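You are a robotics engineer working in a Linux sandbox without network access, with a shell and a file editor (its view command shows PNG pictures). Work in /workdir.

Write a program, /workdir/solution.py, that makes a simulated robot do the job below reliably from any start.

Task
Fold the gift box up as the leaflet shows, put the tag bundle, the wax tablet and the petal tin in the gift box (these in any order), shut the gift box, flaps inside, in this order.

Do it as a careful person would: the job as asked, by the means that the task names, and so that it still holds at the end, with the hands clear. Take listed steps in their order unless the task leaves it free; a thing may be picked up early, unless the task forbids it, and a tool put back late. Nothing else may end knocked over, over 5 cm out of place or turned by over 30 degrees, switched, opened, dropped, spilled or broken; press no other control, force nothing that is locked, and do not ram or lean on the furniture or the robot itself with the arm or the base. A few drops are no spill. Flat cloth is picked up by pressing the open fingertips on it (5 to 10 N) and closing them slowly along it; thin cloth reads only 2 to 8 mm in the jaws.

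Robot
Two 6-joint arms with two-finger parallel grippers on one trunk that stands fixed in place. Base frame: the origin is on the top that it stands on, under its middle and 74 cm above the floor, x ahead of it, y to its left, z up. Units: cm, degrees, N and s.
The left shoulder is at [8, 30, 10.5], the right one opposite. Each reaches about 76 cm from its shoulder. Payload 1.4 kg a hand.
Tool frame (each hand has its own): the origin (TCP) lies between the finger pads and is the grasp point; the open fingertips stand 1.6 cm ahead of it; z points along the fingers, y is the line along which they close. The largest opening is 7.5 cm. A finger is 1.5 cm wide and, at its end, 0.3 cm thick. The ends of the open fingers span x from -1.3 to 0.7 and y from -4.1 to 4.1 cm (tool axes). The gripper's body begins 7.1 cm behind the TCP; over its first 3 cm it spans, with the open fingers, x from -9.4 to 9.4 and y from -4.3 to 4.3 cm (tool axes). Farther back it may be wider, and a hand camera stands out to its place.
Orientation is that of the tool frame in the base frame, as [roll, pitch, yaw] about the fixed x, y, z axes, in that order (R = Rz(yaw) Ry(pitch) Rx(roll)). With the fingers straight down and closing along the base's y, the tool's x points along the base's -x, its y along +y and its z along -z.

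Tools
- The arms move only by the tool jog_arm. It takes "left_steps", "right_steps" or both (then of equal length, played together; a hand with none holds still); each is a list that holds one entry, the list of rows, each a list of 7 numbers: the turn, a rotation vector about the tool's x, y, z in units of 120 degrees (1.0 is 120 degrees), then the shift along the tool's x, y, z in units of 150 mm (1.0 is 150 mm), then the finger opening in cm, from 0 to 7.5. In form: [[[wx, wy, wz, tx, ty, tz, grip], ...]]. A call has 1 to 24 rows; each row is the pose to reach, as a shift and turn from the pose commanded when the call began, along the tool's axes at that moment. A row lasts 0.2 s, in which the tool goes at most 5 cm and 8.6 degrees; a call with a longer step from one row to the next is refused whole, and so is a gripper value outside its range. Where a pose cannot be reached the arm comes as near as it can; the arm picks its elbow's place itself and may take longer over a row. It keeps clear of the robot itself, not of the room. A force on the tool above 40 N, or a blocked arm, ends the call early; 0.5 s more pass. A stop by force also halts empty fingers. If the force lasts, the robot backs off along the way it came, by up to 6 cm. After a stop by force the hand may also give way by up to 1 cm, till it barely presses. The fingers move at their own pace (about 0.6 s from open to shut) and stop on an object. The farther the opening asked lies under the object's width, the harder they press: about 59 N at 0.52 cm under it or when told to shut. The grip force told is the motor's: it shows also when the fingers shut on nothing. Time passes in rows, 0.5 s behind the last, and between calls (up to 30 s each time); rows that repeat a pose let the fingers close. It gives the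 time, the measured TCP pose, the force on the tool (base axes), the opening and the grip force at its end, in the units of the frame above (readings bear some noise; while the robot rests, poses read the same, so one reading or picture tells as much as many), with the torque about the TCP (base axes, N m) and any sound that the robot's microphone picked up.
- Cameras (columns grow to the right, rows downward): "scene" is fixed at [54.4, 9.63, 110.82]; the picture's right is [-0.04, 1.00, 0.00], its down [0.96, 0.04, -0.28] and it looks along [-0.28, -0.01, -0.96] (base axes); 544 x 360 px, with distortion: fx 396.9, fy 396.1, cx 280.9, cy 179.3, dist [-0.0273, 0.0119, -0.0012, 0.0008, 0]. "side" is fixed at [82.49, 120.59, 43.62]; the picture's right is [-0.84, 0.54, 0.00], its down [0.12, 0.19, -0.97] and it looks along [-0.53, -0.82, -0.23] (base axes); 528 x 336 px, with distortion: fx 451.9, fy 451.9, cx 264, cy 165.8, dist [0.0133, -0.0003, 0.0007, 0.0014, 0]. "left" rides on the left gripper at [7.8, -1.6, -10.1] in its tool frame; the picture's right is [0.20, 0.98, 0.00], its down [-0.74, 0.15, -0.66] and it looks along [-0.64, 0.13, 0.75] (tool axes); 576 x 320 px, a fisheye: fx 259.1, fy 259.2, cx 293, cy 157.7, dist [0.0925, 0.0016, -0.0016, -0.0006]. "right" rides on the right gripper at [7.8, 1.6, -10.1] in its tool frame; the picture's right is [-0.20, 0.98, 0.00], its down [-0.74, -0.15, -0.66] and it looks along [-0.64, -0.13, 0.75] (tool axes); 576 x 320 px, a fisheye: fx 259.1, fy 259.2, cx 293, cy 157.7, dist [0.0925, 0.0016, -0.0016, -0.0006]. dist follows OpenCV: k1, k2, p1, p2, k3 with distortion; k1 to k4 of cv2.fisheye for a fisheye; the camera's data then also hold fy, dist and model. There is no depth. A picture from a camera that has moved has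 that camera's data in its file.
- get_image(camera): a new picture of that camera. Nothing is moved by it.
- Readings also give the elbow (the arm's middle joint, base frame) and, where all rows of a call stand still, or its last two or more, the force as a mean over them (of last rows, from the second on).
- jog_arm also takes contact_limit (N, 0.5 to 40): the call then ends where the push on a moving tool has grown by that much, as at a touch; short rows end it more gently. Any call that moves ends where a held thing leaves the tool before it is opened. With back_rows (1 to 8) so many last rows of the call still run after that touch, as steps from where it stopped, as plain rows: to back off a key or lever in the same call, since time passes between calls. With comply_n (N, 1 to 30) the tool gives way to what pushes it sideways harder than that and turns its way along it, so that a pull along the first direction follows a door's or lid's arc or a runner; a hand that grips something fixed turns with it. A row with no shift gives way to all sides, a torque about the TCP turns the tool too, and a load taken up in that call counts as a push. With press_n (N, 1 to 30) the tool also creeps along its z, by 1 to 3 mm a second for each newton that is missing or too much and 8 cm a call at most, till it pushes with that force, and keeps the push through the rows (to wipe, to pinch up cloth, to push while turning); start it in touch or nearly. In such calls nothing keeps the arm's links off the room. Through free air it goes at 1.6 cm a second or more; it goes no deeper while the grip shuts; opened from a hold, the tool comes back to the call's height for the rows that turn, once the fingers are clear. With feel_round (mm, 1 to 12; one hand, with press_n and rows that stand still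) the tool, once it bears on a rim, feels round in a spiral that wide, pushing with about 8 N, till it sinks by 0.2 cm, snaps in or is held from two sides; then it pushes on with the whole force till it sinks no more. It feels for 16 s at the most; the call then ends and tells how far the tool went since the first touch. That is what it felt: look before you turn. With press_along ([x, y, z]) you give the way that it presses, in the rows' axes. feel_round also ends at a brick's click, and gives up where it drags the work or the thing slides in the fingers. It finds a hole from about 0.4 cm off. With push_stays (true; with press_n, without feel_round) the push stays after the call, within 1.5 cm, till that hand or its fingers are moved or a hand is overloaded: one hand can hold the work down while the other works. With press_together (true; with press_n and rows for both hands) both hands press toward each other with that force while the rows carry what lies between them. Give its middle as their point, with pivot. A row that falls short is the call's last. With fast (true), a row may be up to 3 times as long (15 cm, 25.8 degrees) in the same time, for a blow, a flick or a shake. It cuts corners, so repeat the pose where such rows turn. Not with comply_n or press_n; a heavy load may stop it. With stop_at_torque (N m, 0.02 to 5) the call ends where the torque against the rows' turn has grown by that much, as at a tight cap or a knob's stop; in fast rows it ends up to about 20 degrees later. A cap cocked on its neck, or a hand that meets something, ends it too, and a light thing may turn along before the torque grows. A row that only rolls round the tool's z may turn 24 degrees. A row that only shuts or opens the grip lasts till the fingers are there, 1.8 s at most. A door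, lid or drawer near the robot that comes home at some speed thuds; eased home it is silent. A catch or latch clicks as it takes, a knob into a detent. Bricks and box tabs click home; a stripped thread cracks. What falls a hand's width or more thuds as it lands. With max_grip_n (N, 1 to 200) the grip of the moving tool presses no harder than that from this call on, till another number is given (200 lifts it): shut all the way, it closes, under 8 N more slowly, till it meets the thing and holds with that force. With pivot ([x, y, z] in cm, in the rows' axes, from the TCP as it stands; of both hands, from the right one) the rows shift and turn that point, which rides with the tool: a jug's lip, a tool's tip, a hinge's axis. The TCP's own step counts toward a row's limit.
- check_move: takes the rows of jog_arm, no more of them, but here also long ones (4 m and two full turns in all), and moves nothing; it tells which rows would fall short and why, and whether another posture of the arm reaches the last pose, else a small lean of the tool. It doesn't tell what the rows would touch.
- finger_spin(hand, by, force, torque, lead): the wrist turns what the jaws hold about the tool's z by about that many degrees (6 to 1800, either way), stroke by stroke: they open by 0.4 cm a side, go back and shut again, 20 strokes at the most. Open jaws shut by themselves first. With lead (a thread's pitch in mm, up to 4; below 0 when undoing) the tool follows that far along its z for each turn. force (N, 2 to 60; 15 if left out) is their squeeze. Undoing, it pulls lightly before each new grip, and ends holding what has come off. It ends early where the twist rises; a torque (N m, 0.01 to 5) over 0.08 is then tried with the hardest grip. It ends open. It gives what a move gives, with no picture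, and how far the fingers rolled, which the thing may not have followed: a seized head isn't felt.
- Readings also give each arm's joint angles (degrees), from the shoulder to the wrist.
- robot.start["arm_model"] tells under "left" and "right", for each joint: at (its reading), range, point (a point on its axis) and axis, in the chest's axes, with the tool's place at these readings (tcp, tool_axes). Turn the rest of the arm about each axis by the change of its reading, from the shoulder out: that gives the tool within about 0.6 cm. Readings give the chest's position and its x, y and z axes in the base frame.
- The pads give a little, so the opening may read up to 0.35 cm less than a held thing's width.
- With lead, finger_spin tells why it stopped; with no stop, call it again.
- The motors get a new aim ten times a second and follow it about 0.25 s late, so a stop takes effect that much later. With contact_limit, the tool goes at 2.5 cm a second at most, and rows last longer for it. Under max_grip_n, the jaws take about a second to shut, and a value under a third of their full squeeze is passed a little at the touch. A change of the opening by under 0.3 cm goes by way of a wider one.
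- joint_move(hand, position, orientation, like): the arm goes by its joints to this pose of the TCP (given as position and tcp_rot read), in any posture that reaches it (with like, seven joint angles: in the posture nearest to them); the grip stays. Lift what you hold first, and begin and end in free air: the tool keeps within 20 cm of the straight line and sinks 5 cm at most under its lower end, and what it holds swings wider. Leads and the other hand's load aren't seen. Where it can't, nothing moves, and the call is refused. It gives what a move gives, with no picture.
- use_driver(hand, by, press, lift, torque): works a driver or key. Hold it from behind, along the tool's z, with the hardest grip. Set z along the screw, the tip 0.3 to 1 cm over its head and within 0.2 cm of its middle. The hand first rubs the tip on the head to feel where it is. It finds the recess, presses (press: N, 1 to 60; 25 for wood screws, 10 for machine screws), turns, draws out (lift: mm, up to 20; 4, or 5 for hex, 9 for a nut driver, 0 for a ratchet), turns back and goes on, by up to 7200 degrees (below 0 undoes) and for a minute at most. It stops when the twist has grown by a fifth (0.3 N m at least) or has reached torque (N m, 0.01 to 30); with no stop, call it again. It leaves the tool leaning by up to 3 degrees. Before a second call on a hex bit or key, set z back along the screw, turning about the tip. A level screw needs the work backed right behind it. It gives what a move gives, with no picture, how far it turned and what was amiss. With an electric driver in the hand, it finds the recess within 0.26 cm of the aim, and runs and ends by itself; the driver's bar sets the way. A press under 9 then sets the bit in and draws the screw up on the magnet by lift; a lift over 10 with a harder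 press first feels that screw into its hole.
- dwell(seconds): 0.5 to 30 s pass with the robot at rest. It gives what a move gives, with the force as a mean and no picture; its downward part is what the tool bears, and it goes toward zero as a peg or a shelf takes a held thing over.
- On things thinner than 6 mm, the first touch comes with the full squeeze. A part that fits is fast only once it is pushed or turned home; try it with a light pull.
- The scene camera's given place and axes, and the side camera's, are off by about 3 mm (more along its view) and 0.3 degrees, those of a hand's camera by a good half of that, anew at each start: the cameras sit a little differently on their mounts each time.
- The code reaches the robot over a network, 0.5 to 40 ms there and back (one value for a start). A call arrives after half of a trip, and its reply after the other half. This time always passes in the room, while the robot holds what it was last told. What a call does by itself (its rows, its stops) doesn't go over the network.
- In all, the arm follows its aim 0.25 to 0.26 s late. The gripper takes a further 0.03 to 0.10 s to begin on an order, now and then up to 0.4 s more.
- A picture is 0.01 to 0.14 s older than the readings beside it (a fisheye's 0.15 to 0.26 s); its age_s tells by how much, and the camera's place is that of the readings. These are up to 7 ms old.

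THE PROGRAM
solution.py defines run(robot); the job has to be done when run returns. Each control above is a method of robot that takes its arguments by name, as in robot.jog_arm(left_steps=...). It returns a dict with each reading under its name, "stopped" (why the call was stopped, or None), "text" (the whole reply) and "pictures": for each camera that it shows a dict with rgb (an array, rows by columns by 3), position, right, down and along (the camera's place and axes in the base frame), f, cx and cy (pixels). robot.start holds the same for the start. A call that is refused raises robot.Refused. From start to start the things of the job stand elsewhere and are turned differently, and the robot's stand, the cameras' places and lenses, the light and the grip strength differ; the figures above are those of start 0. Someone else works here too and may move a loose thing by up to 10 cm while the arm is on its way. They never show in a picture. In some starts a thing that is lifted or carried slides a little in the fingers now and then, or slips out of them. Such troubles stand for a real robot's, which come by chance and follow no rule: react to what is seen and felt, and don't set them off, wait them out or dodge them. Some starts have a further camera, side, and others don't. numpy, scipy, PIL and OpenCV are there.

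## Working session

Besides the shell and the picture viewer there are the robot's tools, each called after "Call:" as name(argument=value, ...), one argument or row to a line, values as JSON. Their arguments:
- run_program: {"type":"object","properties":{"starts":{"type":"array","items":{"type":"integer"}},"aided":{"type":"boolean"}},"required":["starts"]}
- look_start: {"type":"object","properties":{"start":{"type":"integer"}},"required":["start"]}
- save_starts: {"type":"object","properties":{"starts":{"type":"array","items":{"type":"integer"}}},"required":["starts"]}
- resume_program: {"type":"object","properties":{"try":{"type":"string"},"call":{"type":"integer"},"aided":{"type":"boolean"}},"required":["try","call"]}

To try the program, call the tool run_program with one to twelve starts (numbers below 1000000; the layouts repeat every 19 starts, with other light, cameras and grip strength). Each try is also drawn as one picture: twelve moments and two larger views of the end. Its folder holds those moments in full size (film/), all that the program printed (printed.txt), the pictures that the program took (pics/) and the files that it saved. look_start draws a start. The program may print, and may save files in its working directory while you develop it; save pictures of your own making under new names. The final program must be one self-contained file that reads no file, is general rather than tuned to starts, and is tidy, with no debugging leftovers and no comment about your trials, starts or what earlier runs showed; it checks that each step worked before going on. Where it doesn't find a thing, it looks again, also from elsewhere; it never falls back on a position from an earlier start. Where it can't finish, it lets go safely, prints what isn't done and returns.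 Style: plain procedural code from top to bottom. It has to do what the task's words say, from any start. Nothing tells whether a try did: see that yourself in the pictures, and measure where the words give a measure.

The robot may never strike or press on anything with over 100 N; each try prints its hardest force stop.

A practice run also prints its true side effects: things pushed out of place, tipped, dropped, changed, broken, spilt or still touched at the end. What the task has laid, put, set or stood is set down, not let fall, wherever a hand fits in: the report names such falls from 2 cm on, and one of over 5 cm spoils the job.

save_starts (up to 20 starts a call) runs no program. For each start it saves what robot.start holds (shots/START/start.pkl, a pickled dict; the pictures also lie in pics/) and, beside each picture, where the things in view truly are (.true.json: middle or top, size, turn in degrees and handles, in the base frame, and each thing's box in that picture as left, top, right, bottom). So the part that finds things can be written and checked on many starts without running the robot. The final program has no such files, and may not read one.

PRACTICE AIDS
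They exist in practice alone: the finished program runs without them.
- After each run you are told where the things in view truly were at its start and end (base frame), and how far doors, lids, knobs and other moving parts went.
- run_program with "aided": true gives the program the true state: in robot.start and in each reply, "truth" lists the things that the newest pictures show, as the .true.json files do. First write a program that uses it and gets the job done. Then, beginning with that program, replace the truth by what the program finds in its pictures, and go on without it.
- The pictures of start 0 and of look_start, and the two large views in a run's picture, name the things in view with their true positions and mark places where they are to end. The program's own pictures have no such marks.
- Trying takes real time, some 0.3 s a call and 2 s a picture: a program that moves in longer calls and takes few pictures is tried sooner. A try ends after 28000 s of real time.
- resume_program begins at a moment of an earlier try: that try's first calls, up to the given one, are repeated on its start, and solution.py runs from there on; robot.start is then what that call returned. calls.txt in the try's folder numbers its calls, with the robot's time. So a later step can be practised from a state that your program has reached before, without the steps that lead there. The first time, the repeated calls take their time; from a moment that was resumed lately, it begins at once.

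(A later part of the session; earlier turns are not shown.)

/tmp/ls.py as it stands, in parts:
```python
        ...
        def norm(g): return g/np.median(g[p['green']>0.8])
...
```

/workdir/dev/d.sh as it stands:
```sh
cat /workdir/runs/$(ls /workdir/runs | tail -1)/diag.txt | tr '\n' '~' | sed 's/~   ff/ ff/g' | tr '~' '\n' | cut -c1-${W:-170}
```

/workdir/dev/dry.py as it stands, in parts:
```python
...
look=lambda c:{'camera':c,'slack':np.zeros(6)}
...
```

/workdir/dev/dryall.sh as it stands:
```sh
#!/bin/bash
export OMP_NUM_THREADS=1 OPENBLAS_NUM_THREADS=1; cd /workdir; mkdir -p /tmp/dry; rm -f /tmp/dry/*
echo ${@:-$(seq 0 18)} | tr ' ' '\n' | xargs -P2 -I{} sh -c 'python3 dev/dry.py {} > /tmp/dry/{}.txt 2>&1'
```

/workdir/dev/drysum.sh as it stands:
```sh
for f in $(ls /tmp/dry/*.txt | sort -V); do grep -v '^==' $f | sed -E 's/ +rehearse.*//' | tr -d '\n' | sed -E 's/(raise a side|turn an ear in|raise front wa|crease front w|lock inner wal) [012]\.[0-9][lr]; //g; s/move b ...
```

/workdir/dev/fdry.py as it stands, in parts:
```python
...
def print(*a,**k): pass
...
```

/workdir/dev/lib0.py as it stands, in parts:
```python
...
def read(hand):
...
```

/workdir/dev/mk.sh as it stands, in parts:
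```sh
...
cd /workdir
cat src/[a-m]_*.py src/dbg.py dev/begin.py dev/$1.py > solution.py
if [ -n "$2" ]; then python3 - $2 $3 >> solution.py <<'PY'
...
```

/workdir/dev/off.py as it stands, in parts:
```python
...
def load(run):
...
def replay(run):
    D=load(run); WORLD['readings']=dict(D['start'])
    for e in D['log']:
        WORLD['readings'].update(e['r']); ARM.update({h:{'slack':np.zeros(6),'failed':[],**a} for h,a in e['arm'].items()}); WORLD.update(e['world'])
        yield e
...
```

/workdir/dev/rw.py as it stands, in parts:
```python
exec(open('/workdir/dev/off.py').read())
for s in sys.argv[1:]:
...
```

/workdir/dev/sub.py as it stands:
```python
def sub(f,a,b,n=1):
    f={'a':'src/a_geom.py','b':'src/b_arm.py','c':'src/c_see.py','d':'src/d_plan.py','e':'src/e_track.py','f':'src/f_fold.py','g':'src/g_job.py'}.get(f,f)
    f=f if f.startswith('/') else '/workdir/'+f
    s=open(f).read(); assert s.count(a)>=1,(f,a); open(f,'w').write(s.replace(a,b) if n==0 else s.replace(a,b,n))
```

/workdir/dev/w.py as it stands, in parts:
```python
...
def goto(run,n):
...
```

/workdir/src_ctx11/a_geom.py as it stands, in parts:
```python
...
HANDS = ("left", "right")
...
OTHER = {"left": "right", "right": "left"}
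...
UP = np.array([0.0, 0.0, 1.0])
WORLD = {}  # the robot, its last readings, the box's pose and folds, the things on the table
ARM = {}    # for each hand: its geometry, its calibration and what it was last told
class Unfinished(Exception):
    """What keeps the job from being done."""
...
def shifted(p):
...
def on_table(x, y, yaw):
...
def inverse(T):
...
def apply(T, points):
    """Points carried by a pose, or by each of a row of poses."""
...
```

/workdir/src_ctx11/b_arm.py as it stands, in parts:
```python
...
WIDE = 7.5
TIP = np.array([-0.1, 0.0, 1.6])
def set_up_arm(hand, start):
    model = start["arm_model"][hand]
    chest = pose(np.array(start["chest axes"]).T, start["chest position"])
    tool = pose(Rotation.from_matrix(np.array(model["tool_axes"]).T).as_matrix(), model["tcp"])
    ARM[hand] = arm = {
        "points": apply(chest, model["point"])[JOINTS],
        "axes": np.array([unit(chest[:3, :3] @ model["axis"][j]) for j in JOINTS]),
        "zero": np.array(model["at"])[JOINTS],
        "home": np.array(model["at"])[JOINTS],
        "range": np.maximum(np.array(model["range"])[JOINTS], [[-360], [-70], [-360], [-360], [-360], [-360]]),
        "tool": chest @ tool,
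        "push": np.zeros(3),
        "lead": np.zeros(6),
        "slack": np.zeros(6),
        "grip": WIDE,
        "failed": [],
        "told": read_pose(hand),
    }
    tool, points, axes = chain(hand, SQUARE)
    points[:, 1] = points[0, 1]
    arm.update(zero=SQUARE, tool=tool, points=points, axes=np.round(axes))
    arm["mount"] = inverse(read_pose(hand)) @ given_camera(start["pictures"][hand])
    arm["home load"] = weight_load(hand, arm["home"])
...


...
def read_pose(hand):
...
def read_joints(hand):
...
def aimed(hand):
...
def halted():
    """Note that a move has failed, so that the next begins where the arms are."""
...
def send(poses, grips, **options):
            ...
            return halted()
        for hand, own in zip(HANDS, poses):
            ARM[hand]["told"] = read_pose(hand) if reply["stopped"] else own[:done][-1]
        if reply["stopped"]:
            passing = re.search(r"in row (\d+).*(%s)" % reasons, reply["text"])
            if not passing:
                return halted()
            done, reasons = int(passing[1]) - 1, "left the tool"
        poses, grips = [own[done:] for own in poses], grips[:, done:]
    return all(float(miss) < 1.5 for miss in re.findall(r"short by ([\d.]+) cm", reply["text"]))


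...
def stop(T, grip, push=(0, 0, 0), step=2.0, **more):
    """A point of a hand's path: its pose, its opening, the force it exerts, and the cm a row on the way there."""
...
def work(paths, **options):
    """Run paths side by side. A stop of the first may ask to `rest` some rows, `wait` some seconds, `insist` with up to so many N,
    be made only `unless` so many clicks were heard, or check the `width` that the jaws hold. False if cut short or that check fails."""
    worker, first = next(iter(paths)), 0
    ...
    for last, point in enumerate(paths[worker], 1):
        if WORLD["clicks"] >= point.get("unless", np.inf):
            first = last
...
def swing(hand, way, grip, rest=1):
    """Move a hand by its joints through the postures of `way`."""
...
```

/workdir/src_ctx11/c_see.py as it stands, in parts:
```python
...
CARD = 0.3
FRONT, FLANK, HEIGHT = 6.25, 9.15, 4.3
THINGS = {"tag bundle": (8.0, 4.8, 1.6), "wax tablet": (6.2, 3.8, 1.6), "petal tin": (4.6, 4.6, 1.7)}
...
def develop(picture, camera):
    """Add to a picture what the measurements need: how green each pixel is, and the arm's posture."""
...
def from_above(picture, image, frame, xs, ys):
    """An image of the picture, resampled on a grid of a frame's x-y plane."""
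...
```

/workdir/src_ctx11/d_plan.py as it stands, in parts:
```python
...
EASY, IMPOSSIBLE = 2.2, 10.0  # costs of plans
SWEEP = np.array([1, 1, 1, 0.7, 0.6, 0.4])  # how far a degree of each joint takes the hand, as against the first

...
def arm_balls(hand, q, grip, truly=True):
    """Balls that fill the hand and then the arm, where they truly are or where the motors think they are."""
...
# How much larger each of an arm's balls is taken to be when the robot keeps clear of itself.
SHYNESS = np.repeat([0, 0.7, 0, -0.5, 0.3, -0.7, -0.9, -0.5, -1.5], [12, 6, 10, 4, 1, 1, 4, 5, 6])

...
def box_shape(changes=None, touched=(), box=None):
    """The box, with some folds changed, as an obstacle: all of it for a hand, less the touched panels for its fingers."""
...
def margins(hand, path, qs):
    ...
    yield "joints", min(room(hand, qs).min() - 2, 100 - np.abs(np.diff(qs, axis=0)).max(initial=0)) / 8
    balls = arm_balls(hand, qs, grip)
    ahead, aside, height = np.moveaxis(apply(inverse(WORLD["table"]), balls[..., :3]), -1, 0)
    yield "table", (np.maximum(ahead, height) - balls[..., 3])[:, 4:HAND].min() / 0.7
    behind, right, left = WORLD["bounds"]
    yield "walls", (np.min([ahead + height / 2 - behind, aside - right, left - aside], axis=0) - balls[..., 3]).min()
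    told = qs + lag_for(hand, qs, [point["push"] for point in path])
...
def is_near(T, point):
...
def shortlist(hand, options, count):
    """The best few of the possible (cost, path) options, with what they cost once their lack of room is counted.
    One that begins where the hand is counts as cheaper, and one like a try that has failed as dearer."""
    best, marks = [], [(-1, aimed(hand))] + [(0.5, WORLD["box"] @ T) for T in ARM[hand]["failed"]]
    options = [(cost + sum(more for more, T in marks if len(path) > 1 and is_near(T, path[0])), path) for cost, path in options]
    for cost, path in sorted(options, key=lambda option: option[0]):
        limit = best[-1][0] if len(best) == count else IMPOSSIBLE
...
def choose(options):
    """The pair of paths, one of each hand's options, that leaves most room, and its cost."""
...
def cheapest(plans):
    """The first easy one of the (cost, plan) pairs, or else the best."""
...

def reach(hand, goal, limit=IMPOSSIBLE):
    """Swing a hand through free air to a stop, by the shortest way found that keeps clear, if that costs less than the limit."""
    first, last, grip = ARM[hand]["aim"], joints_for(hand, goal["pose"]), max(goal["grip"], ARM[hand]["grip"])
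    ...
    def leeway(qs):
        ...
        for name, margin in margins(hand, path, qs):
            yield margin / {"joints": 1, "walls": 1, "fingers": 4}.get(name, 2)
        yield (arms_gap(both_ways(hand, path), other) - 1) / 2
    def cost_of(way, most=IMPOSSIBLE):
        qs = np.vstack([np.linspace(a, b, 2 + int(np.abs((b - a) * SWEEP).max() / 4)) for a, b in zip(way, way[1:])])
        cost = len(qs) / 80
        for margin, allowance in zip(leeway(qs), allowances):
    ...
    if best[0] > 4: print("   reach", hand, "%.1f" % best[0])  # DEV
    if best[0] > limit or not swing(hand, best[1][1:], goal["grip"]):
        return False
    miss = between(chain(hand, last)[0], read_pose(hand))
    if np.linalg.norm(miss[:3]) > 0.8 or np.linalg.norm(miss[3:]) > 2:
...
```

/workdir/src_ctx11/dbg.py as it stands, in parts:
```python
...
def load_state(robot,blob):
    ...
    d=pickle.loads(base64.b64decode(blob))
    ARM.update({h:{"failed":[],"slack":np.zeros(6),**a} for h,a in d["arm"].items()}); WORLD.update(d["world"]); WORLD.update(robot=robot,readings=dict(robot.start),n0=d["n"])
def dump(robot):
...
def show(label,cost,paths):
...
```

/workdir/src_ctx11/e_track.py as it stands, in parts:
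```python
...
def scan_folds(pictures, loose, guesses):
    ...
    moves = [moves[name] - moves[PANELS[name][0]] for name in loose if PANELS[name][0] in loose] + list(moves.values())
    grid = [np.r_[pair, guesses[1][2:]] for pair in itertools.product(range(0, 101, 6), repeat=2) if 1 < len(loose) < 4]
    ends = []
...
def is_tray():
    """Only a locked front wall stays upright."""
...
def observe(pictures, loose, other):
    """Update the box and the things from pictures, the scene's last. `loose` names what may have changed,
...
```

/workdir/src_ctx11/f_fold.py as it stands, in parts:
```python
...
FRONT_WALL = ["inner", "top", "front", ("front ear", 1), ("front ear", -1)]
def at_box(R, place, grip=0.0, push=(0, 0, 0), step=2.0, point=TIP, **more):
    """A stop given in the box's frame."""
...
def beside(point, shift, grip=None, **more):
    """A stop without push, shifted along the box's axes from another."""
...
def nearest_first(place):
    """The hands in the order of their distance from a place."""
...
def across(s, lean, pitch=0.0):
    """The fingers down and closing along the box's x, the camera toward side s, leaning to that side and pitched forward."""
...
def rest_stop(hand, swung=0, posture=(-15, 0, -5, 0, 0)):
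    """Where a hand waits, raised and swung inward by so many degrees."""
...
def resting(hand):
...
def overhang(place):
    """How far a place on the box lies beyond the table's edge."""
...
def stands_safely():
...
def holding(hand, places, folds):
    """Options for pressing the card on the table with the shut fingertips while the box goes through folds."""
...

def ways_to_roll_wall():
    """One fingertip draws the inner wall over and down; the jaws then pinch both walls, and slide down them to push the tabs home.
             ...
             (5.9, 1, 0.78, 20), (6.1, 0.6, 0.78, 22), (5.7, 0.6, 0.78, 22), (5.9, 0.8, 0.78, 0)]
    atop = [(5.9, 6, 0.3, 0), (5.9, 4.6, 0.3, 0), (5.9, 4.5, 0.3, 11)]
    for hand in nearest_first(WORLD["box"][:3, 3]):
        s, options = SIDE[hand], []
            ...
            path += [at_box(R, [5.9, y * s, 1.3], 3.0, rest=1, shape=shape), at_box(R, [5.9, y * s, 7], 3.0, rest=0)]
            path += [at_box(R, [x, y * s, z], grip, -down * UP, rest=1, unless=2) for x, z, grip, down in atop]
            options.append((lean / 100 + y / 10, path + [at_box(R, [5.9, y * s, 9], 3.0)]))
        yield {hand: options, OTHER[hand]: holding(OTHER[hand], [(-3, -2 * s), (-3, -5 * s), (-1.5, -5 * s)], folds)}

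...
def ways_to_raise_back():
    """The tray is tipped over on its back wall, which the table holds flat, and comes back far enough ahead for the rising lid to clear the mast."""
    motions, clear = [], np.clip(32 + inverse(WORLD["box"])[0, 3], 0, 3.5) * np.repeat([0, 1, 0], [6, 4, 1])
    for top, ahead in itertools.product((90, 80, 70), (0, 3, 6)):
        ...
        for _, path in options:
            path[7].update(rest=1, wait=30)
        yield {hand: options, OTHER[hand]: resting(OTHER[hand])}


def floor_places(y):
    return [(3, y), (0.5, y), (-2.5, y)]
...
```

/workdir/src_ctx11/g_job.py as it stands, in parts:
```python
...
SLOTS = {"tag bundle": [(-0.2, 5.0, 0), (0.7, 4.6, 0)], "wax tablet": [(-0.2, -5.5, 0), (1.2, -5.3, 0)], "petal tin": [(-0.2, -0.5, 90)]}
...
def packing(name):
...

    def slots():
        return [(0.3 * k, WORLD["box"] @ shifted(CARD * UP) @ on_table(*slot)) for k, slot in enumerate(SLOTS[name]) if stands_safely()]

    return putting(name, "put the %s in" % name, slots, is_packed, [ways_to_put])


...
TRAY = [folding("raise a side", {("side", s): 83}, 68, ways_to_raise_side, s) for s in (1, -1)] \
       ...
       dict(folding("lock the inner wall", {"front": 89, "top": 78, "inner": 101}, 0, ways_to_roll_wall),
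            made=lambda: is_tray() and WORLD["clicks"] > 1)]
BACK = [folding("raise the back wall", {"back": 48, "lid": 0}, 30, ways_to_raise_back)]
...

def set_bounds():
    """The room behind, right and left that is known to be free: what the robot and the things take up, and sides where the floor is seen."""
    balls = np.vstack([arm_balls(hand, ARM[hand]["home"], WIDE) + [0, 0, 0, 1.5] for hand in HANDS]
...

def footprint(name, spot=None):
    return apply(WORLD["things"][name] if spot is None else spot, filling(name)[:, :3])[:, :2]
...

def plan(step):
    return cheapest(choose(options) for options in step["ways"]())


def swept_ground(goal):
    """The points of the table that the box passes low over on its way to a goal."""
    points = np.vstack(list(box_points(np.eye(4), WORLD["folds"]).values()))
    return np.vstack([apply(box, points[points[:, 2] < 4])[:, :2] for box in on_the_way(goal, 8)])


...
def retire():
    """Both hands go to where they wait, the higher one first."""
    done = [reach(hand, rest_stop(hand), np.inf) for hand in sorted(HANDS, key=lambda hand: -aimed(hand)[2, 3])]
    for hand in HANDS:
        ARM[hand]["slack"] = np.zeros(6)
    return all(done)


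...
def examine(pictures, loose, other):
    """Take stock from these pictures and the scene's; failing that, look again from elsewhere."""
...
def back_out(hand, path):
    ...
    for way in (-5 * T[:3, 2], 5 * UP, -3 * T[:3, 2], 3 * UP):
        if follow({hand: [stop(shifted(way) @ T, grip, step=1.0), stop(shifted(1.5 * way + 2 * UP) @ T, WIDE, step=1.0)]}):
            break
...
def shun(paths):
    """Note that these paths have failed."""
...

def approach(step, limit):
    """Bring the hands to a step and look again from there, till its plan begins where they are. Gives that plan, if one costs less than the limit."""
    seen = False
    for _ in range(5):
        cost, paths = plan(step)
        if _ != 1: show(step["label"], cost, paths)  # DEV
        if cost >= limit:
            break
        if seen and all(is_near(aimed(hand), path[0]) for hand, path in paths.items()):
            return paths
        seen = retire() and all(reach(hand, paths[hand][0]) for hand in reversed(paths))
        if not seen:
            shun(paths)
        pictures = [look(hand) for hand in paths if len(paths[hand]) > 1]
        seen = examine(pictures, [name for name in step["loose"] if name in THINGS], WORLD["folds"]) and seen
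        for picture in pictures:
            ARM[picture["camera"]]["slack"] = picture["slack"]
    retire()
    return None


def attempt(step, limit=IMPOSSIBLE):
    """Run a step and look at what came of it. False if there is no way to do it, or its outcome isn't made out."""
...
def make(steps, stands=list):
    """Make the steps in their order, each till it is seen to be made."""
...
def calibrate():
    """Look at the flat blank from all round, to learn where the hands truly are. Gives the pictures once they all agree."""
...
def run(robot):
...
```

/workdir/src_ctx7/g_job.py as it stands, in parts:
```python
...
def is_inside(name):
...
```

```bash
cd /workdir; export OMP_NUM_THREADS=1 OPENBLAS_NUM_THREADS=1; python3 - <<'E'
exec(open('/workdir/dev/sub.py').read())
# short rows end a call
sub('b','''        for hand, own in zip(HANDS, poses):
            ARM[hand]["told"] = read_pose(hand) if reply["stopped"] else own[:done][-1]
        if reply["stopped"]:
            passing = re.search(r"in row (\\d+).*(%s)" % reasons, reply["text"])
            if not passing:
                return halted()
            done, reasons = int(passing[1]) - 1, "left the tool"
        poses, grips = [own[done:] for own in poses], grips[:, done:]
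    return all(float(miss) < 1.5 for miss in re.findall(r"short by ([\\d.]+) cm", reply["text"]))
''','''        short = re.search(r"(\\w+) hand out of reach.*?row (\\d+)", reply["text"])
        for hand, own in zip(HANDS, poses):
            last = own[:int(short[2]) if short else done][-1]
            held_up = short and short[1] == hand and np.linalg.norm(last - read_pose(hand)) < 4
            ARM[hand]["told"] = read_pose(hand) if reply["stopped"] or held_up else last
        if reply["stopped"] or short:
            passing = re.search(r"in row (\\d+).*(%s)" % reasons, reply["text"])
            if not passing or "leant on" in reply["text"]:
                return halted()
            done, reasons = int(passing[1]) - 1, "left the tool"
        poses, grips = [own[done:] for own in poses], grips[:, done:]
    return True
''')
sub('b','''        "failed": [],
''','''        "failed": [],
        "stuck": np.zeros((0, 6)),
''')
sub('b','''    be made only `unless` so many clicks were heard, or check the `width` that the jaws hold. False if cut short or that check fails."""''',
'''    begin a stroke only `unless` so many clicks were heard, or check the `width` that the jaws hold. False if cut short or that check fails."""''')
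sub('b','''        if WORLD["clicks"] >= point.get("unless", np.inf):''','''        if WORLD["clicks"] >= point.get("unless", np.inf) and not ARM[worker]["push"].any():''')
sub('d','''SHYNESS = np.repeat([0, 0.7, 0, -0.5, 0.3, -0.7, -0.9, -0.5, -1.5], [12, 6, 10, 4, 1, 1, 4, 5, 6])''',
'''SHYNESS = np.repeat([0, 0.7, 0, -0.5, 0.8, -0.7, -0.9, -0.5, -1.5, -0.4], [12, 6, 10, 4, 1, 1, 4, 5, 5, 1])''')
sub('d','''    balls = arm_balls(hand, qs, grip)
    ahead, aside''','''    yield "stuck", cdist(qs * SWEEP, ARM[hand]["stuck"] * SWEEP).min(initial=99) / 6 - 1
    balls = arm_balls(hand, qs, grip)
    ahead, aside''')
sub('d','''np.min([ahead + height / 2 - behind, aside - right''','''np.min([ahead + height / 2 - behind, ahead + TABLE_DEPTH, aside - right''')
sub('d','''SWEEP = np.array''','''TABLE_DEPTH = 62
SWEEP = np.array''')
sub('d','''def reach(hand, goal, limit=IMPOSSIBLE):
    """Swing a hand through free air to a stop, by the shortest way found that keeps clear, if that costs less than the limit."""''','''def postures_along(way):
    return np.vstack([np.linspace(a, b, 2 + int(np.abs((b - a) * SWEEP).max() / 4)) for a, b in zip(way, way[1:])])


def reach(hand, goal, limit=IMPOSSIBLE):
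    """Swing a hand through free air to a stop, by the shortest way found that keeps clear, if that costs less than the limit.
    An arm that is held up goes back, and keeps away from that posture from then on."""''')
sub('d','''        qs = np.vstack([np.linspace(a, b, 2 + int(np.abs((b - a) * SWEEP).max() / 4)) for a, b in zip(way, way[1:])])
''','''        qs = postures_along(way)
''')
sub('d','''    if best[0] > limit or not swing(hand, best[1][1:], goal["grip"]):
        return False
''','''    if best[0] > limit:
        return False
    if not swing(hand, best[1][1:], goal["grip"]):
        qs, q = postures_along(best[1]), read_joints(hand)
        ARM[hand]["stuck"] = np.vstack([ARM[hand]["stuck"], q])
        swing(hand, qs[max(0, cdist([q], qs).argmin() - 1)::-1], goal["grip"])
        return False
''')
sub('d','''{"joints": 1, "walls": 1, "fingers": 4}''','''{"joints": 1, "stuck": 1, "walls": 1, "fingers": 4}''')
sub('g','''    done = [reach(hand, rest_stop(hand), np.inf) for hand in sorted(HANDS, key=lambda hand: -aimed(hand)[2, 3])]
    for hand in HANDS:
        ARM[hand]["slack"] = np.zeros(6)
    return all(done)
''','''    hands = sorted(HANDS, key=lambda hand: -aimed(hand)[2, 3])
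    done = any(all([reach(hand, rest_stop(hand), np.inf) for hand in hands]) for _ in range(3))
    for hand in HANDS:
        ARM[hand]["slack"] = np.zeros(6)
    return done
''')
sub('g','''stop(shifted(1.5 * way + 2 * UP) @ T, WIDE, step=1.0)''','''stop(shifted(1.5 * way + 2 * UP) @ T, grip, step=1.0)''')
# approach without flip-flop
sub('d','''    """The best few of the possible (cost, path) options, with what they cost once their lack of room is counted.
    One that begins where the hand is counts as cheaper, and one like a try that has failed as dearer."""
    best, marks = [], [(-1, aimed(hand))] + [(0.5, WORLD["box"] @ T) for T in ARM[hand]["failed"]]
    options = [(cost + sum(more for more, T in marks if len(path) > 1 and is_near(T, path[0])), path) for cost, path in options]
''','''    """The best few of the possible (cost, path) options, with what they cost once their lack of room is counted.
    One like a try that has failed counts as dearer."""
    best, failed = [], [WORLD["box"] @ T for T in ARM[hand]["failed"]]
    options = [(cost + sum(0.5 for T in failed if len(path) > 1 and is_near(T, path[0])), path) for cost, path in options]
''')
sub('g','''def plan(step):
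    return cheapest(choose(options) for options in step["ways"]())
''','''def plan(step):
    return cheapest(map(choose, step["ways"]()))


def plan_from_here(step):
    """The best of a step's plans that begin where the hands are."""
    ways = ({hand: [option for option in options[hand] if is_near(aimed(hand), option[1][0])] for hand in options} for options in step["ways"]())
    return cheapest(map(choose, ways))
''')
s=open('src/g_job.py').read()
a=s.index('def approach('); b=s.index('def attempt(')
s=s[:a]+'''def approach(step, limit):
    """Bring the hands to a step, look again from there and plan it anew. Gives that plan, if one costs about the limit at most."""
    for _ in range(4):
        cost, paths = plan(step)
        show(step["label"], cost, paths)  # DEV
        if cost >= limit:
            break
        there = retire() and all(reach(hand, paths[hand][0]) for hand in reversed(paths))
        pictures = [look(hand) for hand in paths if len(paths[hand]) > 1]
        if examine(pictures, [name for name in step["loose"] if name in THINGS], WORLD["folds"]) and there:
            for picture in pictures:
                ARM[picture["camera"]]["slack"] = picture["slack"]
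            true_cost, true_paths = plan_from_here(step)
            if true_cost > cost + 0.7: show("  anew", true_cost, true_paths)  # DEV
            if true_cost < min(cost + 2, IMPOSSIBLE):
                return true_paths
        shun(paths)
    retire()
    return None


'''+s[b:]
open('src/g_job.py','w').write(s)
# the tin goes in the middle of the gap
sub('g','''    def slots():
        return [(0.3 * k, WORLD["box"] @ shifted(CARD * UP) @ on_table(*slot)) for k, slot in enumerate(SLOTS[name]) if stands_safely()]
''','''    def slots():
        beside_it = [apply(inverse(WORLD["box"]), WORLD["things"][other][:3, 3])[1] for other in THINGS if other != name and is_inside(other)]
        places = [(-0.2, np.mean(beside_it) - 0.25, 90)] if name == "petal tin" and len(beside_it) > 1 else SLOTS[name]
        return [(0.3 * k, WORLD["box"] @ shifted(CARD * UP) @ on_table(*place)) for k, place in enumerate(places) if stands_safely()]
''')
sub('g','''            made=lambda: is_tray() and WORLD["clicks"] > 1)]''','''            made=lambda: is_tray() and WORLD["clicks"] > 1, loose=["front", "top", "inner", ("back ear", 1), ("back ear", -1)])]''')
sub('e','if 1 < len(loose) < 4]','if 1 < len(loose) < 6]')
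sub('dev/off.py',"'failed':[],","'failed':[],'stuck':np.zeros((0,6)),")
sub('src/dbg.py','''{"failed":[],''','''{"failed":[],"stuck":np.zeros((0,6)),''')
E
cat dev/rw.py | head -30; cat dev/dry.py | head -60
```

```text
exec(open('/workdir/dev/off.py').read())
for s in sys.argv[1:]:
    A,W,h,g=pickle.load(open('/tmp/reach%s.pkl'%s,'rb')); ARM.update(A); WORLD.update(W)
    first,last=ARM[h]['aim'],joints_for(h,g['pose']); grip=max(g['grip'],ARM[h]['grip']); print(h,first.round(),last.round(),g['grip'],ARM[h]['grip'],g['pose'][:3,3])
    other=both_ways(OTHER[h],[here(OTHER[h])])
    for t in (0,.25,.5,.75,.9,1):
        q=(first+(last-first)*t)[None]; p=[stop(T,grip,shape=box_shape()) for T in true_pose(h,q)]
        print(' ',t,' '.join('%s %.1f'%m for m in margins(h,p,q) if m[1]<1),'arms %.1f'%arms_gap(both_ways(h,p),other))
    swing=lambda *a:False; t=time.time(); reach(h,g); print(time.time()-t)
# dry run of the job against an ideal kinematic robot; every step succeeds. usage: dry.py starts...
exec(open('/workdir/dev/lay.py').read())
class R:
    calls=0
    def jog_arm(s,**k):
        r={'text':'time','stopped':None}; s.calls+=1
        for h in HANDS:
            T=chain(h,ARM[h]['aim'])[0]
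            r[h+'_position']=T[:3,3]; r[h+'_tcp_rot']=Rotation.from_matrix(T[:3,:3]).as_euler('xyz',degrees=True); r[h+'_width']=ARM[h]['grip']
        return r
    dwell=jog_arm
def note(r): WORLD['readings'].update(r); return r
tell=lambda *a,**k:None
holds=lambda *a:True
look=lambda c:{'camera':c,'slack':np.zeros(6)}
_perform=perform; LAST={}
def perform(paths):
    p=next(iter(paths.values())); LAST.clear()
    if 'thing' in p[0]: LAST[p[0]['thing']]=p[-3]['pose']@inverse(p[2]['pose'])@WORLD['things'][p[0]['thing']]
    return _perform(paths)
def observe(p,loose,before):
    if LAST: WORLD['things']={**WORLD['things'],**LAST}; LAST.clear()
    WORLD['clicks']=2*is_tray(); WORLD['folds']={k:np.float64(v+np.random.normal(0,1.5)*(k in loose)) for k,v in WORLD['folds'].items()}
    if 'back' in loose and WORLD['folds']['lid']<50: WORLD['folds']['back']=np.random.uniform(33,50)
    if 'box' in loose: move_box(WORLD['box']@on_table(*np.random.normal(0,[.35,.35,.8])))
    return True
if '-v' not in sys.argv:
    def show(label,cost,paths): print('%s %.1f%s;'%(label.replace('the ','')[:14],cost,next(iter(paths))[0] if paths else ''),end=' ',flush=True)
_approach=approach; BAD={}
def approach(step,limit):
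    p=_approach(step,limit)
    if p: BAD.clear()
    else: BAD[step['label']]=step
    return p
def blame():
    print('\n  AT',WORLD['box'][:2,3],round(yaw_of(WORLD['box'])),{k[:3]:v[:2,3].round().tolist() for k,v in WORLD['things'].items()},np.round(WORLD['bounds']),WORLD['folds']['back'].round())
    for l,step in BAD.items():
        for o in list(step['ways']())[:2]:
            h=next(iter(o)); v=list(o[h]); why('%s n%d'%(l[:12],len(v)),h,v[::1+len(v)//300],1)
    pickle.dump((ARM,{k:v for k,v in WORLD.items() if k!='robot'}),open('/tmp/dry/%d.pkl'%s,'wb'))
_reach=reach
def reach(h,g,limit=IMPOSSIBLE):
    r=_reach(h,g,limit)
    if not r: pickle.dump((ARM,{k:v for k,v in WORLD.items() if k!='robot'},h,g),open('/tmp/reach%d.pkl'%s,'wb'))
    return r
for s in [int(a) for a in sys.argv[1:] if a.isdigit()]:
    t=time.time(); world(s); WORLD['robot']=R(); retire(); print('== START',s)
    survey=lambda r:None; R.Refused=KeyboardInterrupt; run(WORLD['robot'])
    if BAD: blame()
    print('RESULT',s,'%.0fs'%(time.time()-t),WORLD['robot'].calls,flush=True)
```

```bash
cd /workdir; export OMP_NUM_THREADS=1 OPENBLAS_NUM_THREADS=1; python3 - <<'E'
exec(open('/workdir/dev/sub.py').read())
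open('src/c_see.py','a').write('''

def find_wall(pictures, s):
    """How far to side s of the table's frame the dark seam between the table and a wall lies, or None if the scene shows none."""
    xs, ys, shares = np.arange(-55, -3, 0.5), s * np.arange(35, 110, 0.5), []
    for picture in (picture for picture in pictures if picture["camera"] == "scene"):
        light, clear = (from_above(picture, image, WORLD["table"], xs, ys) for image in (np.log(picture["smooth"].sum(2) + 24), picture["clear"]))
        dark = np.minimum(light[:-10], light[10:]) - light[5:-5]
        shares.append((np.clip(dark / 0.06, -1, 1) * cv2.erode(clear, np.ones((11, 11)))[5:-5]).mean(1))
    shares = np.max(shares, 0)
    return abs(ys[5 + shares.argmax()]) if shares.max() > 0.33 else None
''')
s=open('src/g_job.py').read()
a=s.index('def set_bounds('); b=s.index('def footprint(')
s=s[:a]+'''def set_bounds(pictures):
    """The room behind, right and left that is known to be free: up to a wall that is seen, far out where the floor is seen,
    and otherwise what the robot and the things take up."""
    balls = np.vstack([arm_balls(hand, ARM[hand]["home"], WIDE) + [0, 0, 0, 1.5] for hand in HANDS]
                      + [[*ARM[hand]["points"][0], 9] for hand in HANDS] + [[*T[:3, 3], 10] for T in WORLD["things"].values()] + [[0, 0, 0, 9]])
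    ahead, aside, _ = apply(inverse(WORLD["table"]), balls[:, :3]).T
    taken = {s: (s * aside + balls[:, 3]).max() for s in (-1, 1)}
    sides = [s * (most + 50 if WORLD["open"][s] else (find_wall(pictures, s) or most + 1) - 1) for s, most in taken.items()]
    WORLD["bounds"] = ((ahead - balls[:, 3]).min(), *sides)


'''+s[b:]
open('src/g_job.py','w').write(s)
sub('g','    set_bounds()\n    pictures = calibrate()','    set_bounds([scene])\n    pictures = calibrate()')
sub('g','    set_bounds()\n','    set_bounds(pictures)\n')
sub('dev/lay.py','set_bounds()',"set_bounds([develop(st['pictures']['scene'],'scene')])")
sub('f','''    atop = [(5.9, 6, 0.3, 0), (5.9, 4.6, 0.3, 0), (5.9, 4.5, 0.3, 11)]
''','')
sub('f','''            path += [at_box(R, [x, y * s, z], grip, -down * UP, rest=1, unless=2) for x, z, grip, down in atop]
            options.append((lean / 100 + y / 10, path + [at_box(R, [5.9, y * s, 9], 3.0)]))
''','''            options.append((lean / 100 + y / 10, path + pressing_home(path[-1], unless=2)))
''')
sub('f','''def ways_to_roll_wall():''','''def pressing_home(above, **more):
    """From a stop above the double front wall, the fingertips press on its top, which drives its tabs into their slots."""
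    down = 4.5 - apply(above["pose"], TIP)[2]
    return [beside(above, (down + up) * UP, 0.3, push=-force * UP, rest=1, **more) for up, force in ((1.5, 0), (0.1, 0), (0, 11), (0.1, 0))] \\
        + [beside(above, (down + 4.5) * UP)]


def ways_to_roll_wall():''')
sub('f','''            path[7].update(rest=1, wait=30)
''','''            path[7].update(rest=1, wait=30)
            path += pressing_home(path[-1])
''')
sub('f','''and comes back far enough ahead for the rising lid to clear the mast."""''','''and comes back far enough ahead for the rising lid to clear the mast.
    This may draw the front wall's tabs, so they are pressed home again."""''')
E
cat > dev/relook.py <<'E'
# relook.py GLOBS : re-run the look after the lock step with the back ears loose
exec(open('/workdir/dev/off.py').read())
def relook(run,pick,loose=None):
    D=load(run); E={e['n']:e for e in D['log']}
    for o in D['obs']:
        if not pick(o): continue
        pics=[]; WORLD['readings']=dict(D['start']); TRUTH.clear()
        for e in D['log']:
            WORLD['readings'].update(e['r']); TRUTH.update({x['name']:x for x in e['r'].get('truth',[])})
            if e['n'] in o['pics']:
                ARM.update({h:{'stuck':np.zeros((0,6)),**a} for h,a in e['arm'].items()}); WORLD.update(e['world'])
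                c=next(iter(e['r']['pictures'])); p=develop(e['r']['pictures'][c],c); p['n']=e['n']; pics.append(p)
            if e['n']==o['pics'][-1]: break
        WORLD.update(o['world']); print(run[:3],run[9:],end=' '); observe(pics,loose or o['loose'],o['before'])
if __name__=='__main__':
  for g in sys.argv[1:]:
    for d in sorted(glob.glob('/workdir/runs/'+g+'*')):
        relook(d.split('/')[-1],lambda o:o['loose']==['front','top','inner'],TRAY[-1]['loose'])
E
(python3 dev/relook.py 059 > /tmp/a.txt &  python3 dev/relook.py 052 > /tmp/b.txt; wait); cat /tmp/a.txt /tmp/b.txt | sed -E 's/ sl[lr]\([^)]*\)//g; s/box\([^)]*\)//; s/see FW,WT,IW,BE\+,BE-//' | cut -c1-150
```

```text
059 40 [276]  0.98 FW=88 WT=78 IW=101 BE+=82 BE-=80 moved(0.1 -0.5 0.9) ERR 
059 42 [305]  0.97 FW=90 WT=78 IW=101 BE+=83 BE-=78 ERR 
059 43 [269]  0.98 FW=88 WT=78 IW=101 BE+=85 BE-=82 ERR 
059 49 [285]  0.97 FW=88 WT=78 IW=101 BE+=82 BE-=84 ERR 
059 49 [317]  0.97 FW=91 WT=78 IW=101 BE+=84 BE-=82 ERR 
059 50 [281]  0.96 FW=88 WT=78 IW=101 BE+=83 BE-=67 ERR 
059 51 [299]  0.97 FW=85 WT=78 IW=101 BE+=83 BE-=86 ERR  wax(-0.1 0.8 3)
059 52 [309]  0.97 FW=90 WT=78 IW=101 BE+=83 BE-=73 moved(0.1 -0.7 2.1) ERR 
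059 53 [307]  0.96 FW=89 WT=78 IW=101 BE+=81 BE-=82 ERR 
059 54 [287]  0.95 FW=88 WT=78 IW=101 BE+=85 BE-=82 ERR 
059 55 [310]  0.98 FW=89 WT=78 IW=101 BE+=82 BE-=83 ERR 
059 56 [299]  0.98 FW=88 WT=78 IW=101 BE+=83 BE-=83 ERR 
052 0 [318]  0.97 FW=86 WT=78 IW=101 BE+=81 BE-=89 ERR  BE- 89/83
052 20 [301]  0.98 FW=85 WT=78 IW=101 BE+=81 BE-=86 ERR 
052 21 [320]  0.93 FW=45 WT=67 IW=58 BE+=84 BE-=82 ERR  IW 58/65 WT 67/41 FW 45/53
052 21 [375]  0.91 FW=53 WT=47 IW=60 BE+=82 BE-=82 ERR  WT 47/41
052 21 [425]  0.90 FW=55 WT=39 IW=59 BE+=81 BE-=82 ERR  IW 59/69 WT 39/29
052 21 [458]  0.92 FW=55 WT=28 IW=69 BE+=81 BE-=82 ERR 
052 22 [317]  0.90 FW=51 WT=38 IW=13 BE+=84 BE-=81 ERR  IW 13/1 WT 38/49
052 22 [350]  0.98 FW=89 WT=78 IW=101 BE+=83 BE-=84 ERR 
052 25 [271]  0.97 FW=87 WT=78 IW=101 BE+=82 BE-=85 ERR 
052 26 [293]  0.98 FW=88 WT=78 IW=101 BE+=82 BE-=84 ERR 
052 27 [288]  0.99 FW=88 WT=78 IW=101 BE+=83 BE-=83 ERR 
052 28 [293]  0.98 FW=87 WT=78 IW=101 BE+=84 BE-=83 ERR 
052 31 [267]  0.97 FW=89 WT=78 IW=101 BE+=83 BE-=69 ERR 
052 37 [320]  0.99 FW=89 WT=78 IW=101 BE+=82 BE-=83 moved(0.1 -0.6 0.3) ERR 
```

```bash
cd /workdir; export OMP_NUM_THREADS=1 OPENBLAS_NUM_THREADS=1; cat dev/all.py; cat dev/x31.py; cat > dev/x53.py <<'E'
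def after_survey():
    make(BACK, stands_on_table); raise Unfinished('test')
E
dev/mk.sh x53 059_start53 307; (nohup dev/dryall.sh > /dev/null 2>&1 &)
```

```text
def after_survey():
    for h in HANDS: ARM[h]['failed']=[]
    c,p=plan(BACK[0]); show('x',c,p)
    path=p['left']
    for s in path[2:8]: s.setdefault('rest',0)
    for k,s in enumerate(path[:8]):
        ok=work({'left':[s]}, max_grip_n=200)
        print(k,ok,read_joints('left'),ARM['left']['aim'],[(t['name'][9:],t.get('pivot')) for t in WORLD['readings']['truth'] if t['name'] in('gift box back wall','gift box lid')], where('left')[:3,3]-aimed('left')[:3,3], WORLD['readings']['left_wrist_torque'])
        if not ok: break
    raise Unfinished('exp')
```

Call:
resume_program(
  try="059_start53",
  call=307,
  aided=true,
)

```text
start 53: the program ran to its end; ended at 1098 s after 62 calls; force stops 0; side effects: gift box on the floor; picture: runs/060_start53/film.png
truly, at the start (base frame, cm): gift box middle [21.9, 13.4, 0.2], turned 89.0 degrees; tag bundle middle [21.4, -16.5, 0.8], turned 172.0 degrees; gift box inside top [21.7, 13.4, 0.3], turned 89.0 degrees; wax tablet middle [12.3, -13.4, 0.8], turned 111.0 degrees; petal tin middle [10.9, 45.0, 0.9], turned -37.0 degrees; gift box right front ear middle [30.8, 24.5, 0.2], turned to -0.0 degrees (shut 90.0, open 0.0); gift box inner wall middle [35.2, 13.1, 0.2], turned to -0.0 degrees (shut 90.0, open 0.0); gift box wall top middle [32.8, 13.1, 0.2], turned to -0.0 degrees (shut 90.0, open 0.0); gift box right side middle [22.1, 24.7, 0.2], turned to 0.0 degrees (shut 90.0, open 0.0); gift box front wall middle [30.3, 13.2, 0.2], turned to -0.0 degrees (shut 90.0, open 0.0); gift box right back ear middle [13.8, 24.9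, 0.2], turned to 0.0 degrees (shut 90.0, open 0.0); gift box left front ear middle [30.2, 1.9, 0.2], turned to -0.0 degrees (shut 90.0, open 0.0); gift box back wall middle [13.4, 13.6, 0.2], turned to -0.0 degrees (shut 90.0, open 0.0); gift box left side middle [21.6, 2.1, 0.2], turned to 0.0 degrees (shut 90.0, open 0.0); gift box right lid wing middle [5.5, 24.0, 0.2], turned to 0.0 degrees (shut 90.0, open 0.0); gift box lid middle [5.5, 13.8, 0.2], turned to -0.0 degrees (shut 90.0, open 0.0)
truly, at the end (base frame, cm): gift box middle [18.5, 4.5, -73.8], turned -33.0 degrees; tag bundle middle [21.4, -16.5, 0.8], turned 172.0 degrees; wax tablet middle [12.3, -13.4, 0.8], turned 111.0 degrees; petal tin middle [10.9, 45.0, 0.9], turned -37.0 degrees
truly, parts that move: gift box right front ear turns from 90 (shut) to 0 (open) degrees: -0 at the start, -21.9 to 140.3 on the way, 89.6 at the end; gift box inner wall turns from 90 (shut) to 0 (open) degrees: -0 at the start, -1.6 to 112 on the way, 103.9 at the end; gift box wall top turns from 90 (shut) to 0 (open) degrees: -0 at the start, -0 to 82.3 on the way, 74.9 at the end; gift box right side turns from 90 (shut) to 0 (open) degrees: 0 at the start, 0 to 143.8 on the way, 88.8 at the end; gift box front wall turns from 90 (shut) to 0 (open) degrees: -0 at the start, -0.3 to 92.1 on the way, 89.6 at the end; gift box right back ear turns from 90 (shut) to 0 (open) degrees: 0 at the start, -21.9 to 139.2 on the way, 84.8 at the end; gift box left front ear turns from 90 (shut) to 0 (open) degrees: -0 at the start, -11.9 to 140.1 on the way, 89.6 at the end; gift box back wall turns from 90 (shut) to 0 (open) degrees: -0 at the start, -2.2 to 90.7 on the way, 43.9 at the end
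Not done: could not see what came of trying to raise the back wall.
cpu 115 calls 62 time 1098
```

```bash
cd /workdir; sh dev/d.sh | cut -c1-180; sh dev/drysum.sh
```

```text
PLAN raise the back wall 1.60 | l az-90 dip75 cam90 joints 0.4 itself 1.0 | r az5 dip70 cam-176 joints 1.2 | gap 21.5
[310] see  0.96 sll(0.1 -0.0 0.3) ERR box(0.08 -0.10 -0.0)
[311]   2: FE+=90 FE-=90 BE+=81 BE-=81 S+=89 S-=88 FW=89 WT=81 IW=98 | l tip(5.9 -0.0 2.0) d(-0.1 0.1 -0.3) F(-1 1 2) w2.25
[312]   3: box(-0.3 0.0 0.2) IW=100 | l tip(6.3 0.2 2.1) d(0.1 0.2 -0.2) F(-5 3 -2) w0.87
[313]   8: box(-4.1 -0.8 -4.2) tilt90 BE+=90 BE-=90 FW=91 WT=76 IW=104 BW=90 | l tip(-1.7 -0.1 12.2) d(-0.4 -0.9 -0.2) F(-5 2 32) w0.88
[315]   13: box(-0.1 -0.1 1.0) tilt1 BE+=85 BE-=85 BW=44 | l tip(6.2 0.3 2.2) d(0.2 0.3 -0.1) F(-6 4 -0) w0.88
[316]   14: box(-0.1 -0.1 0.8) FW=90 WT=75 | l tip(6.2 0.2 2.1) d(0.2 0.2 -0.2) F(-5 3 -1) w2.77
[317]   16: box(-0.1 -0.1 0.8) | l tip(6.2 0.2 5.8) d(0.2 0.2 -0.3) F(1 -1 3) w0.32
[318]   17: box(-0.3 -0.1 0.8) tilt4 | l tip(6.3 0.1 4.5) d(0.1 0.1 -0.1) F(1 -1 4) w0.32
[319]   18: box(7.0 -0.3 7.8) tilt17 | l tip(-1.3 1.6 1.7) d(-0.2 1.1 -2.8) F(0 -1 2) w0.32
   [320] heard: thud
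[320]   19: box(-11.8 0.7 -123.1) | l tip(-9.4 15.0 4.0) d(-0.3 -0.1 -0.6) F(-1 -1 -3) w0.32
[321]   20: box(-11.8 0.7 -123.1) | l tip(-9.2 15.2 8.4) d(-0.2 0.1 -0.6) F(-1 -0 -3) w2.80
   share 0.00
   share 0.23
   share 0.09
   share 0.09
[324] see UNSEEN BW,LID 0.00 BW=48 LID=0 sll(0.0 0.0 0.0) ERR box(-5.86 10.21 123.1)
   resync right [ 0.42  0.33  0.61 -1.86  1.24 -0.24]
   resync left [-0.46  0.2  -0.61 -1.85 -1.48 -0.81]
   share 0.00
   share 0.21
   share 0.13
   share 0.09
[346] see UNSEEN BW,LID 0.00 BW=48 LID=0 ERR box(-5.86 10.21 123.1)
   resync left [0.43 0.44 0.21 0.02 1.48 1.45]
   resync left [-0.44  0.3   0.69 -1.5   0.72 -1.01]
   share 0.00
   share 0.21
   share 0.23
   share 0.06
[369] see UNSEEN BW,LID 0.00 BW=48 LID=0 ERR box(-5.86 10.21 123.1)
[369] after raise the back wall: box(-11.8 0.7 -123.1)
Not done: could not see what came of trying to raise the back wall.
cpu 115 calls 62 time 1098
raise a side inf;mv 0.8l; B 1.3l; W inf;mv 0.7r; W 1.9l; W 2.2l; F 3.2l;mv 0.4r; F 2.8l; put wax 1.6r; put tag inf; get tag 1.3r; put tag 1.1r; put petal inf;mv 0.7r; put petal 0.8l; shut lid inf;mv 0.5r; shut lid 0.8l; DONE RESULT 0 78s 324

raise a side inf;move petal1.6l; mv 0.9l; B 1.8l; W inf;move petal1.3l; mv 0.8l; W 1.6r; W 2.0r; F 2.8r;F 2.8r; put wax 1.2r; put tag inf;mv 1.4r; put tag 1.1r; put petal inf;mv 1.8r; put petal 0.9l; shut lid 0.8r; DONE RESULT 1 121s 332

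raise a side inf;move tag 1.0r; mv 1.2l; B 1.8l; W inf;mv 0.5r; W 2.2l; W 1.8l; F inf;mv 0.4r; F 1.8l; put tag 1.3r; put wax inf; get wax 1.7r; put wax 2.1r; put petal inf; get petal 0.6l; put petal inf;mv 0.4r; put petal 2.2l; shut lid 0.7l; DONE RESULT 2 102s 329

raise a side inf;mv 1.1l; turn an ear in 3.6l;mv 1.8l; turn an ear in 3.0l; B 2.1l; W 2.6r; W 1.5r; F 2.4l; put tag inf;mv 0.8l; put tag 1.3r; put wax 1.4r; put petal 2.6l; shut lid 0.7l; DONE RESULT 3 82s 311

raise a side inf;move wax 1.9r; move petal1.2l; mv 0.7l; B 2.0l; W inf;mv 0.5r; W 2.1l; W 1.8l; F 3.5l;mv 0.4r; F 2.1l; put wax 1.2r; put tag 1.0r; put petal inf;mv 3.1r; put petal 0.9l; shut lid 1.5r; DONE RESULT 4 196s 330

raise a side inf;move wax 1.2r; mv 0.7l; B 1.8l; W inf;mv 0.5r; W 2.0l; W 1.9l; F inf;move wax 1.3r; mv 0.4r; F 2.3l; put wax 1.6r; put tag inf; get tag 2.4r; put tag inf;put tag inf; get tag inf;mv 0.4r; put tag inf; get tag 1.4r; put tag 1.3r; put petal inf;mv 0.4r; put petal 1.5l; shut lid inf;mv 0.5r; shut lid 0.7l; DONE RESULT 5 141s 349

raise a side inf;move petal1.3l; mv 0.8l; B 1.8l; W inf;mv 0.5r; W 2.1l; W 1.7l; F 3.0l;mv 0.4r; F 2.2l; put tag 1.0r; put wax 2.1r; put petal inf;move petal1.3l; mv 0.6r; put petal 5.1l; get petal 2.9l; put petal 1.0r; shut lid inf;mv 0.5r; shut lid 0.7l; DONE RESULT 6 101s 344

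raise a side inf;mv 0.7l; B 1.8l; W inf;mv 0.6r; W 2.1l; W 1.6l; F 2.8l; put wax 1.4r; put tag 1.7r; put petal inf; get petal 0.9l; put petal inf;move petal1.2l; mv 0.7r; put petal 1.1l; shut lid inf;mv 0.6r; shut lid 0.7l; DONE RESULT 7 69s 330

raise a side inf;mv 1.1l; B 1.7l; W inf;mv 0.5r; W 2.0l; W 1.6l; F 2.7l; put tag 1.2r; put wax 1.4r; put petal inf;move petal1.6l; mv 0.6r; put petal 1.3l; shut lid inf;mv 0.5r; shut lid 0.8l; DONE RESULT 8 62s 326

raise a side inf;move tag 2.1r; mv 0.6l; B 2.0l; W inf;move tag 1.1r; mv 0.5r; W 2.0l; W 1.7l; F 2.9l;mv 0.4r; F 2.7l; put tag 1.0r; put wax 1.0r; put petal inf;mv 0.9r; put petal 0.8l; shut lid inf;mv 0.5r; shut lid 0.7l; DONE RESULT 9 92s 332

raise a side inf;move petal1.0l; mv 0.8l; B 1.8l; W inf;mv 0.5r; W 2.0l; W 2.0l; F inf;mv 0.4r; F 2.2l; put wax 2.4r; put tag 2.8r; put petal inf;move petal1.2l; mv 0.5r; put petal inf; get petal 3.1l; put petal 1.0r; shut lid inf;mv 0.5r; shut lid 0.7l; DONE RESULT 10 110s 343

raise a side inf;move wax 0.8r; mv 0.6l; B 1.8l; W inf;mv 0.5r; W 2.1l; W 1.8l; F inf;mv 0.4r; F 1.8l; put wax 1.7r; put tag inf; get tag 1.2r; put tag 1.0r; put petal inf; get petal 1.1l; put petal inf;mv 0.8r; put petal 0.9l; shut lid 1.9l;mv 0.4r; shut lid 0.7l; DONE RESULT 11 110s 338

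raise a side inf;mv 0.7l; turn an ear in 3.5l;mv 1.9l; turn an ear in 3.0l; B 2.2l; W inf;mv 1.6l; W 1.4l; W inf;move wax 0.9r; mv 0.4r; W 1.6l; F 2.1l; put tag 1.2r; put wax 0.8r; put petal inf; get petal 2.2l; put petal inf;mv 1.0r; put petal 0.9l; shut lid 3.7l;mv 0.5r; shut lid 0.7l; DONE RESULT 12 128s 348

raise a side inf;move petal1.0l; mv 1.2l; B 1.7l; W inf;mv 0.5r; W 2.1l; W 1.7l; F 3.4l;mv 0.4r; F 2.2l; put wax 1.2r; put tag inf; get tag 1.1r; put tag 1.0r; put petal inf;mv 2.3l; put petal 0.8l; shut lid 1.3r; DONE RESULT 13 102s 331

raise a side inf;move petal0.8l; mv 0.7l; B 1.9l; W inf;mv 0.5r; W 2.0l; W 1.6l; F 2.8l; put tag 1.2r; put wax 3.2r; get wax 1.9r; put wax 1.2r; put petal inf;mv 1.2r; put petal 0.9l; shut lid 1.7r;mv 1.3r; shut lid 0.7l; DONE RESULT 14 98s 332

raise a side inf;mv 0.6l; turn an ear in 14.1l;move wax 2.8l; mv 1.9l; B 1.9l; W inf; 

raise a side inf;move petal1.4l; mv 0.6l; B 1.9l; W inf;mv 0.5r; W 2.2l; W 2.1l; F inf;mv 0.4r; F 2.8l; put wax 1.3r; put tag 2.1r; put petal inf;mv 3.1r; put petal 0.8l; shut lid 0.7r; DONE RESULT 16 153s 322

raise a side inf; 
```

```bash
cd /workdir; export OMP_NUM_THREADS=1 OPENBLAS_NUM_THREADS=1; sh dev/drysum.sh | tail -8 | grep -E "RESULT (15|17|18)|inf; *$"; python3 - <<'E'
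exec(open('/workdir/dev/sub.py').read())
sub('f','''            path += pressing_home(path[-1])
''','')
sub('f','''to clear the mast.
    This may draw the front wall's tabs, so they are pressed home again."""''','''to clear the mast."""''')
sub('f','''def floor_places(y):''','''def ways_to_press_home():
    """Tipping the tray may draw the front wall's tabs, so they are pressed home once more."""
    shape = box_shape(touched=FRONT_WALL)
    above = [(lean / 50 + y / 10, at_box(across(s, lean), [5.9, y * s, 8], 0.3, shape=shape)) for s in (1, -1) for lean in (0, 15, 30) for y in (0, 2)]
    for hand in nearest_first(apply(WORLD["box"], [FRONT, 0, 0])):
        helps = holding(OTHER[hand], itertools.product((-3, -1.5), (-5, -2, 2, 5)), [{}]) if overhang((FRONT, 0)) > -2 else resting(OTHER[hand])
        yield {hand: [(cost, [point] + pressing_home(point, shape=shape)) for cost, point in above], OTHER[hand]: helps}


def floor_places(y):''')
E
cat > /tmp/t.py <<'E'
exec(open('/workdir/dev/w.py').read())
for d in sorted(glob.glob('runs/059*')):
    m=re.search(r'\[(\d+)\] after raise the back',open(d+'/diag.txt').read())
    if m:
        goto(d[5:],int(m[1])+1); WORLD['folds']['back']=max(WORLD['folds']['back'],46); show(d[5:],*cheapest(map(choose,ways_to_press_home())))
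E
python3 /tmp/t.py
```

```text
raise a side inf; 
PLAN 059_start40 1.38 | r az90 dip75 cam-90 | l az-11 dip62 cam88 | gap 1.9
PLAN 059_start42 1.17 | l az-90 dip75 cam90 | r az7 dip62 cam-92 | gap 2.8
PLAN 059_start43 1.32 | l az-90 dip75 cam90 | r az17 dip62 cam-82 | gap 2.1
PLAN 059_start49 1.41 | l az-90 dip75 cam90 | r az5 dip62 cam-94 | gap 2.2
PLAN 059_start50 1.51 | l az-90 dip90 cam90 | r az7 dip62 cam-92 palm 1.0 | gap 1.6
PLAN 059_start51 1.35 | r az90 dip60 cam-90 | l az-57 dip62 cam74 fingers 1.3 | gap 3.4
PLAN 059_start52 1.40 | r az90 dip75 cam-90 | l az-59 dip50 cam69 palm 1.1 | gap 2.2
PLAN 059_start53 1.21 | l az-90 dip75 cam90 | r az59 dip50 cam-68 palm 1.0 | gap 3.4
PLAN 059_start54 1.24 | l az-90 dip75 cam90 | r az3 dip62 cam-96 | gap 2.1
PLAN 059_start55 1.47 | l az-90 dip60 cam90 | r az53 dip62 cam-78 fingers 1.2 | gap 3.0
PLAN 059_start56 1.36 | l az-90 dip75 cam90 | r az10 dip62 cam-89 | gap 2.2
```

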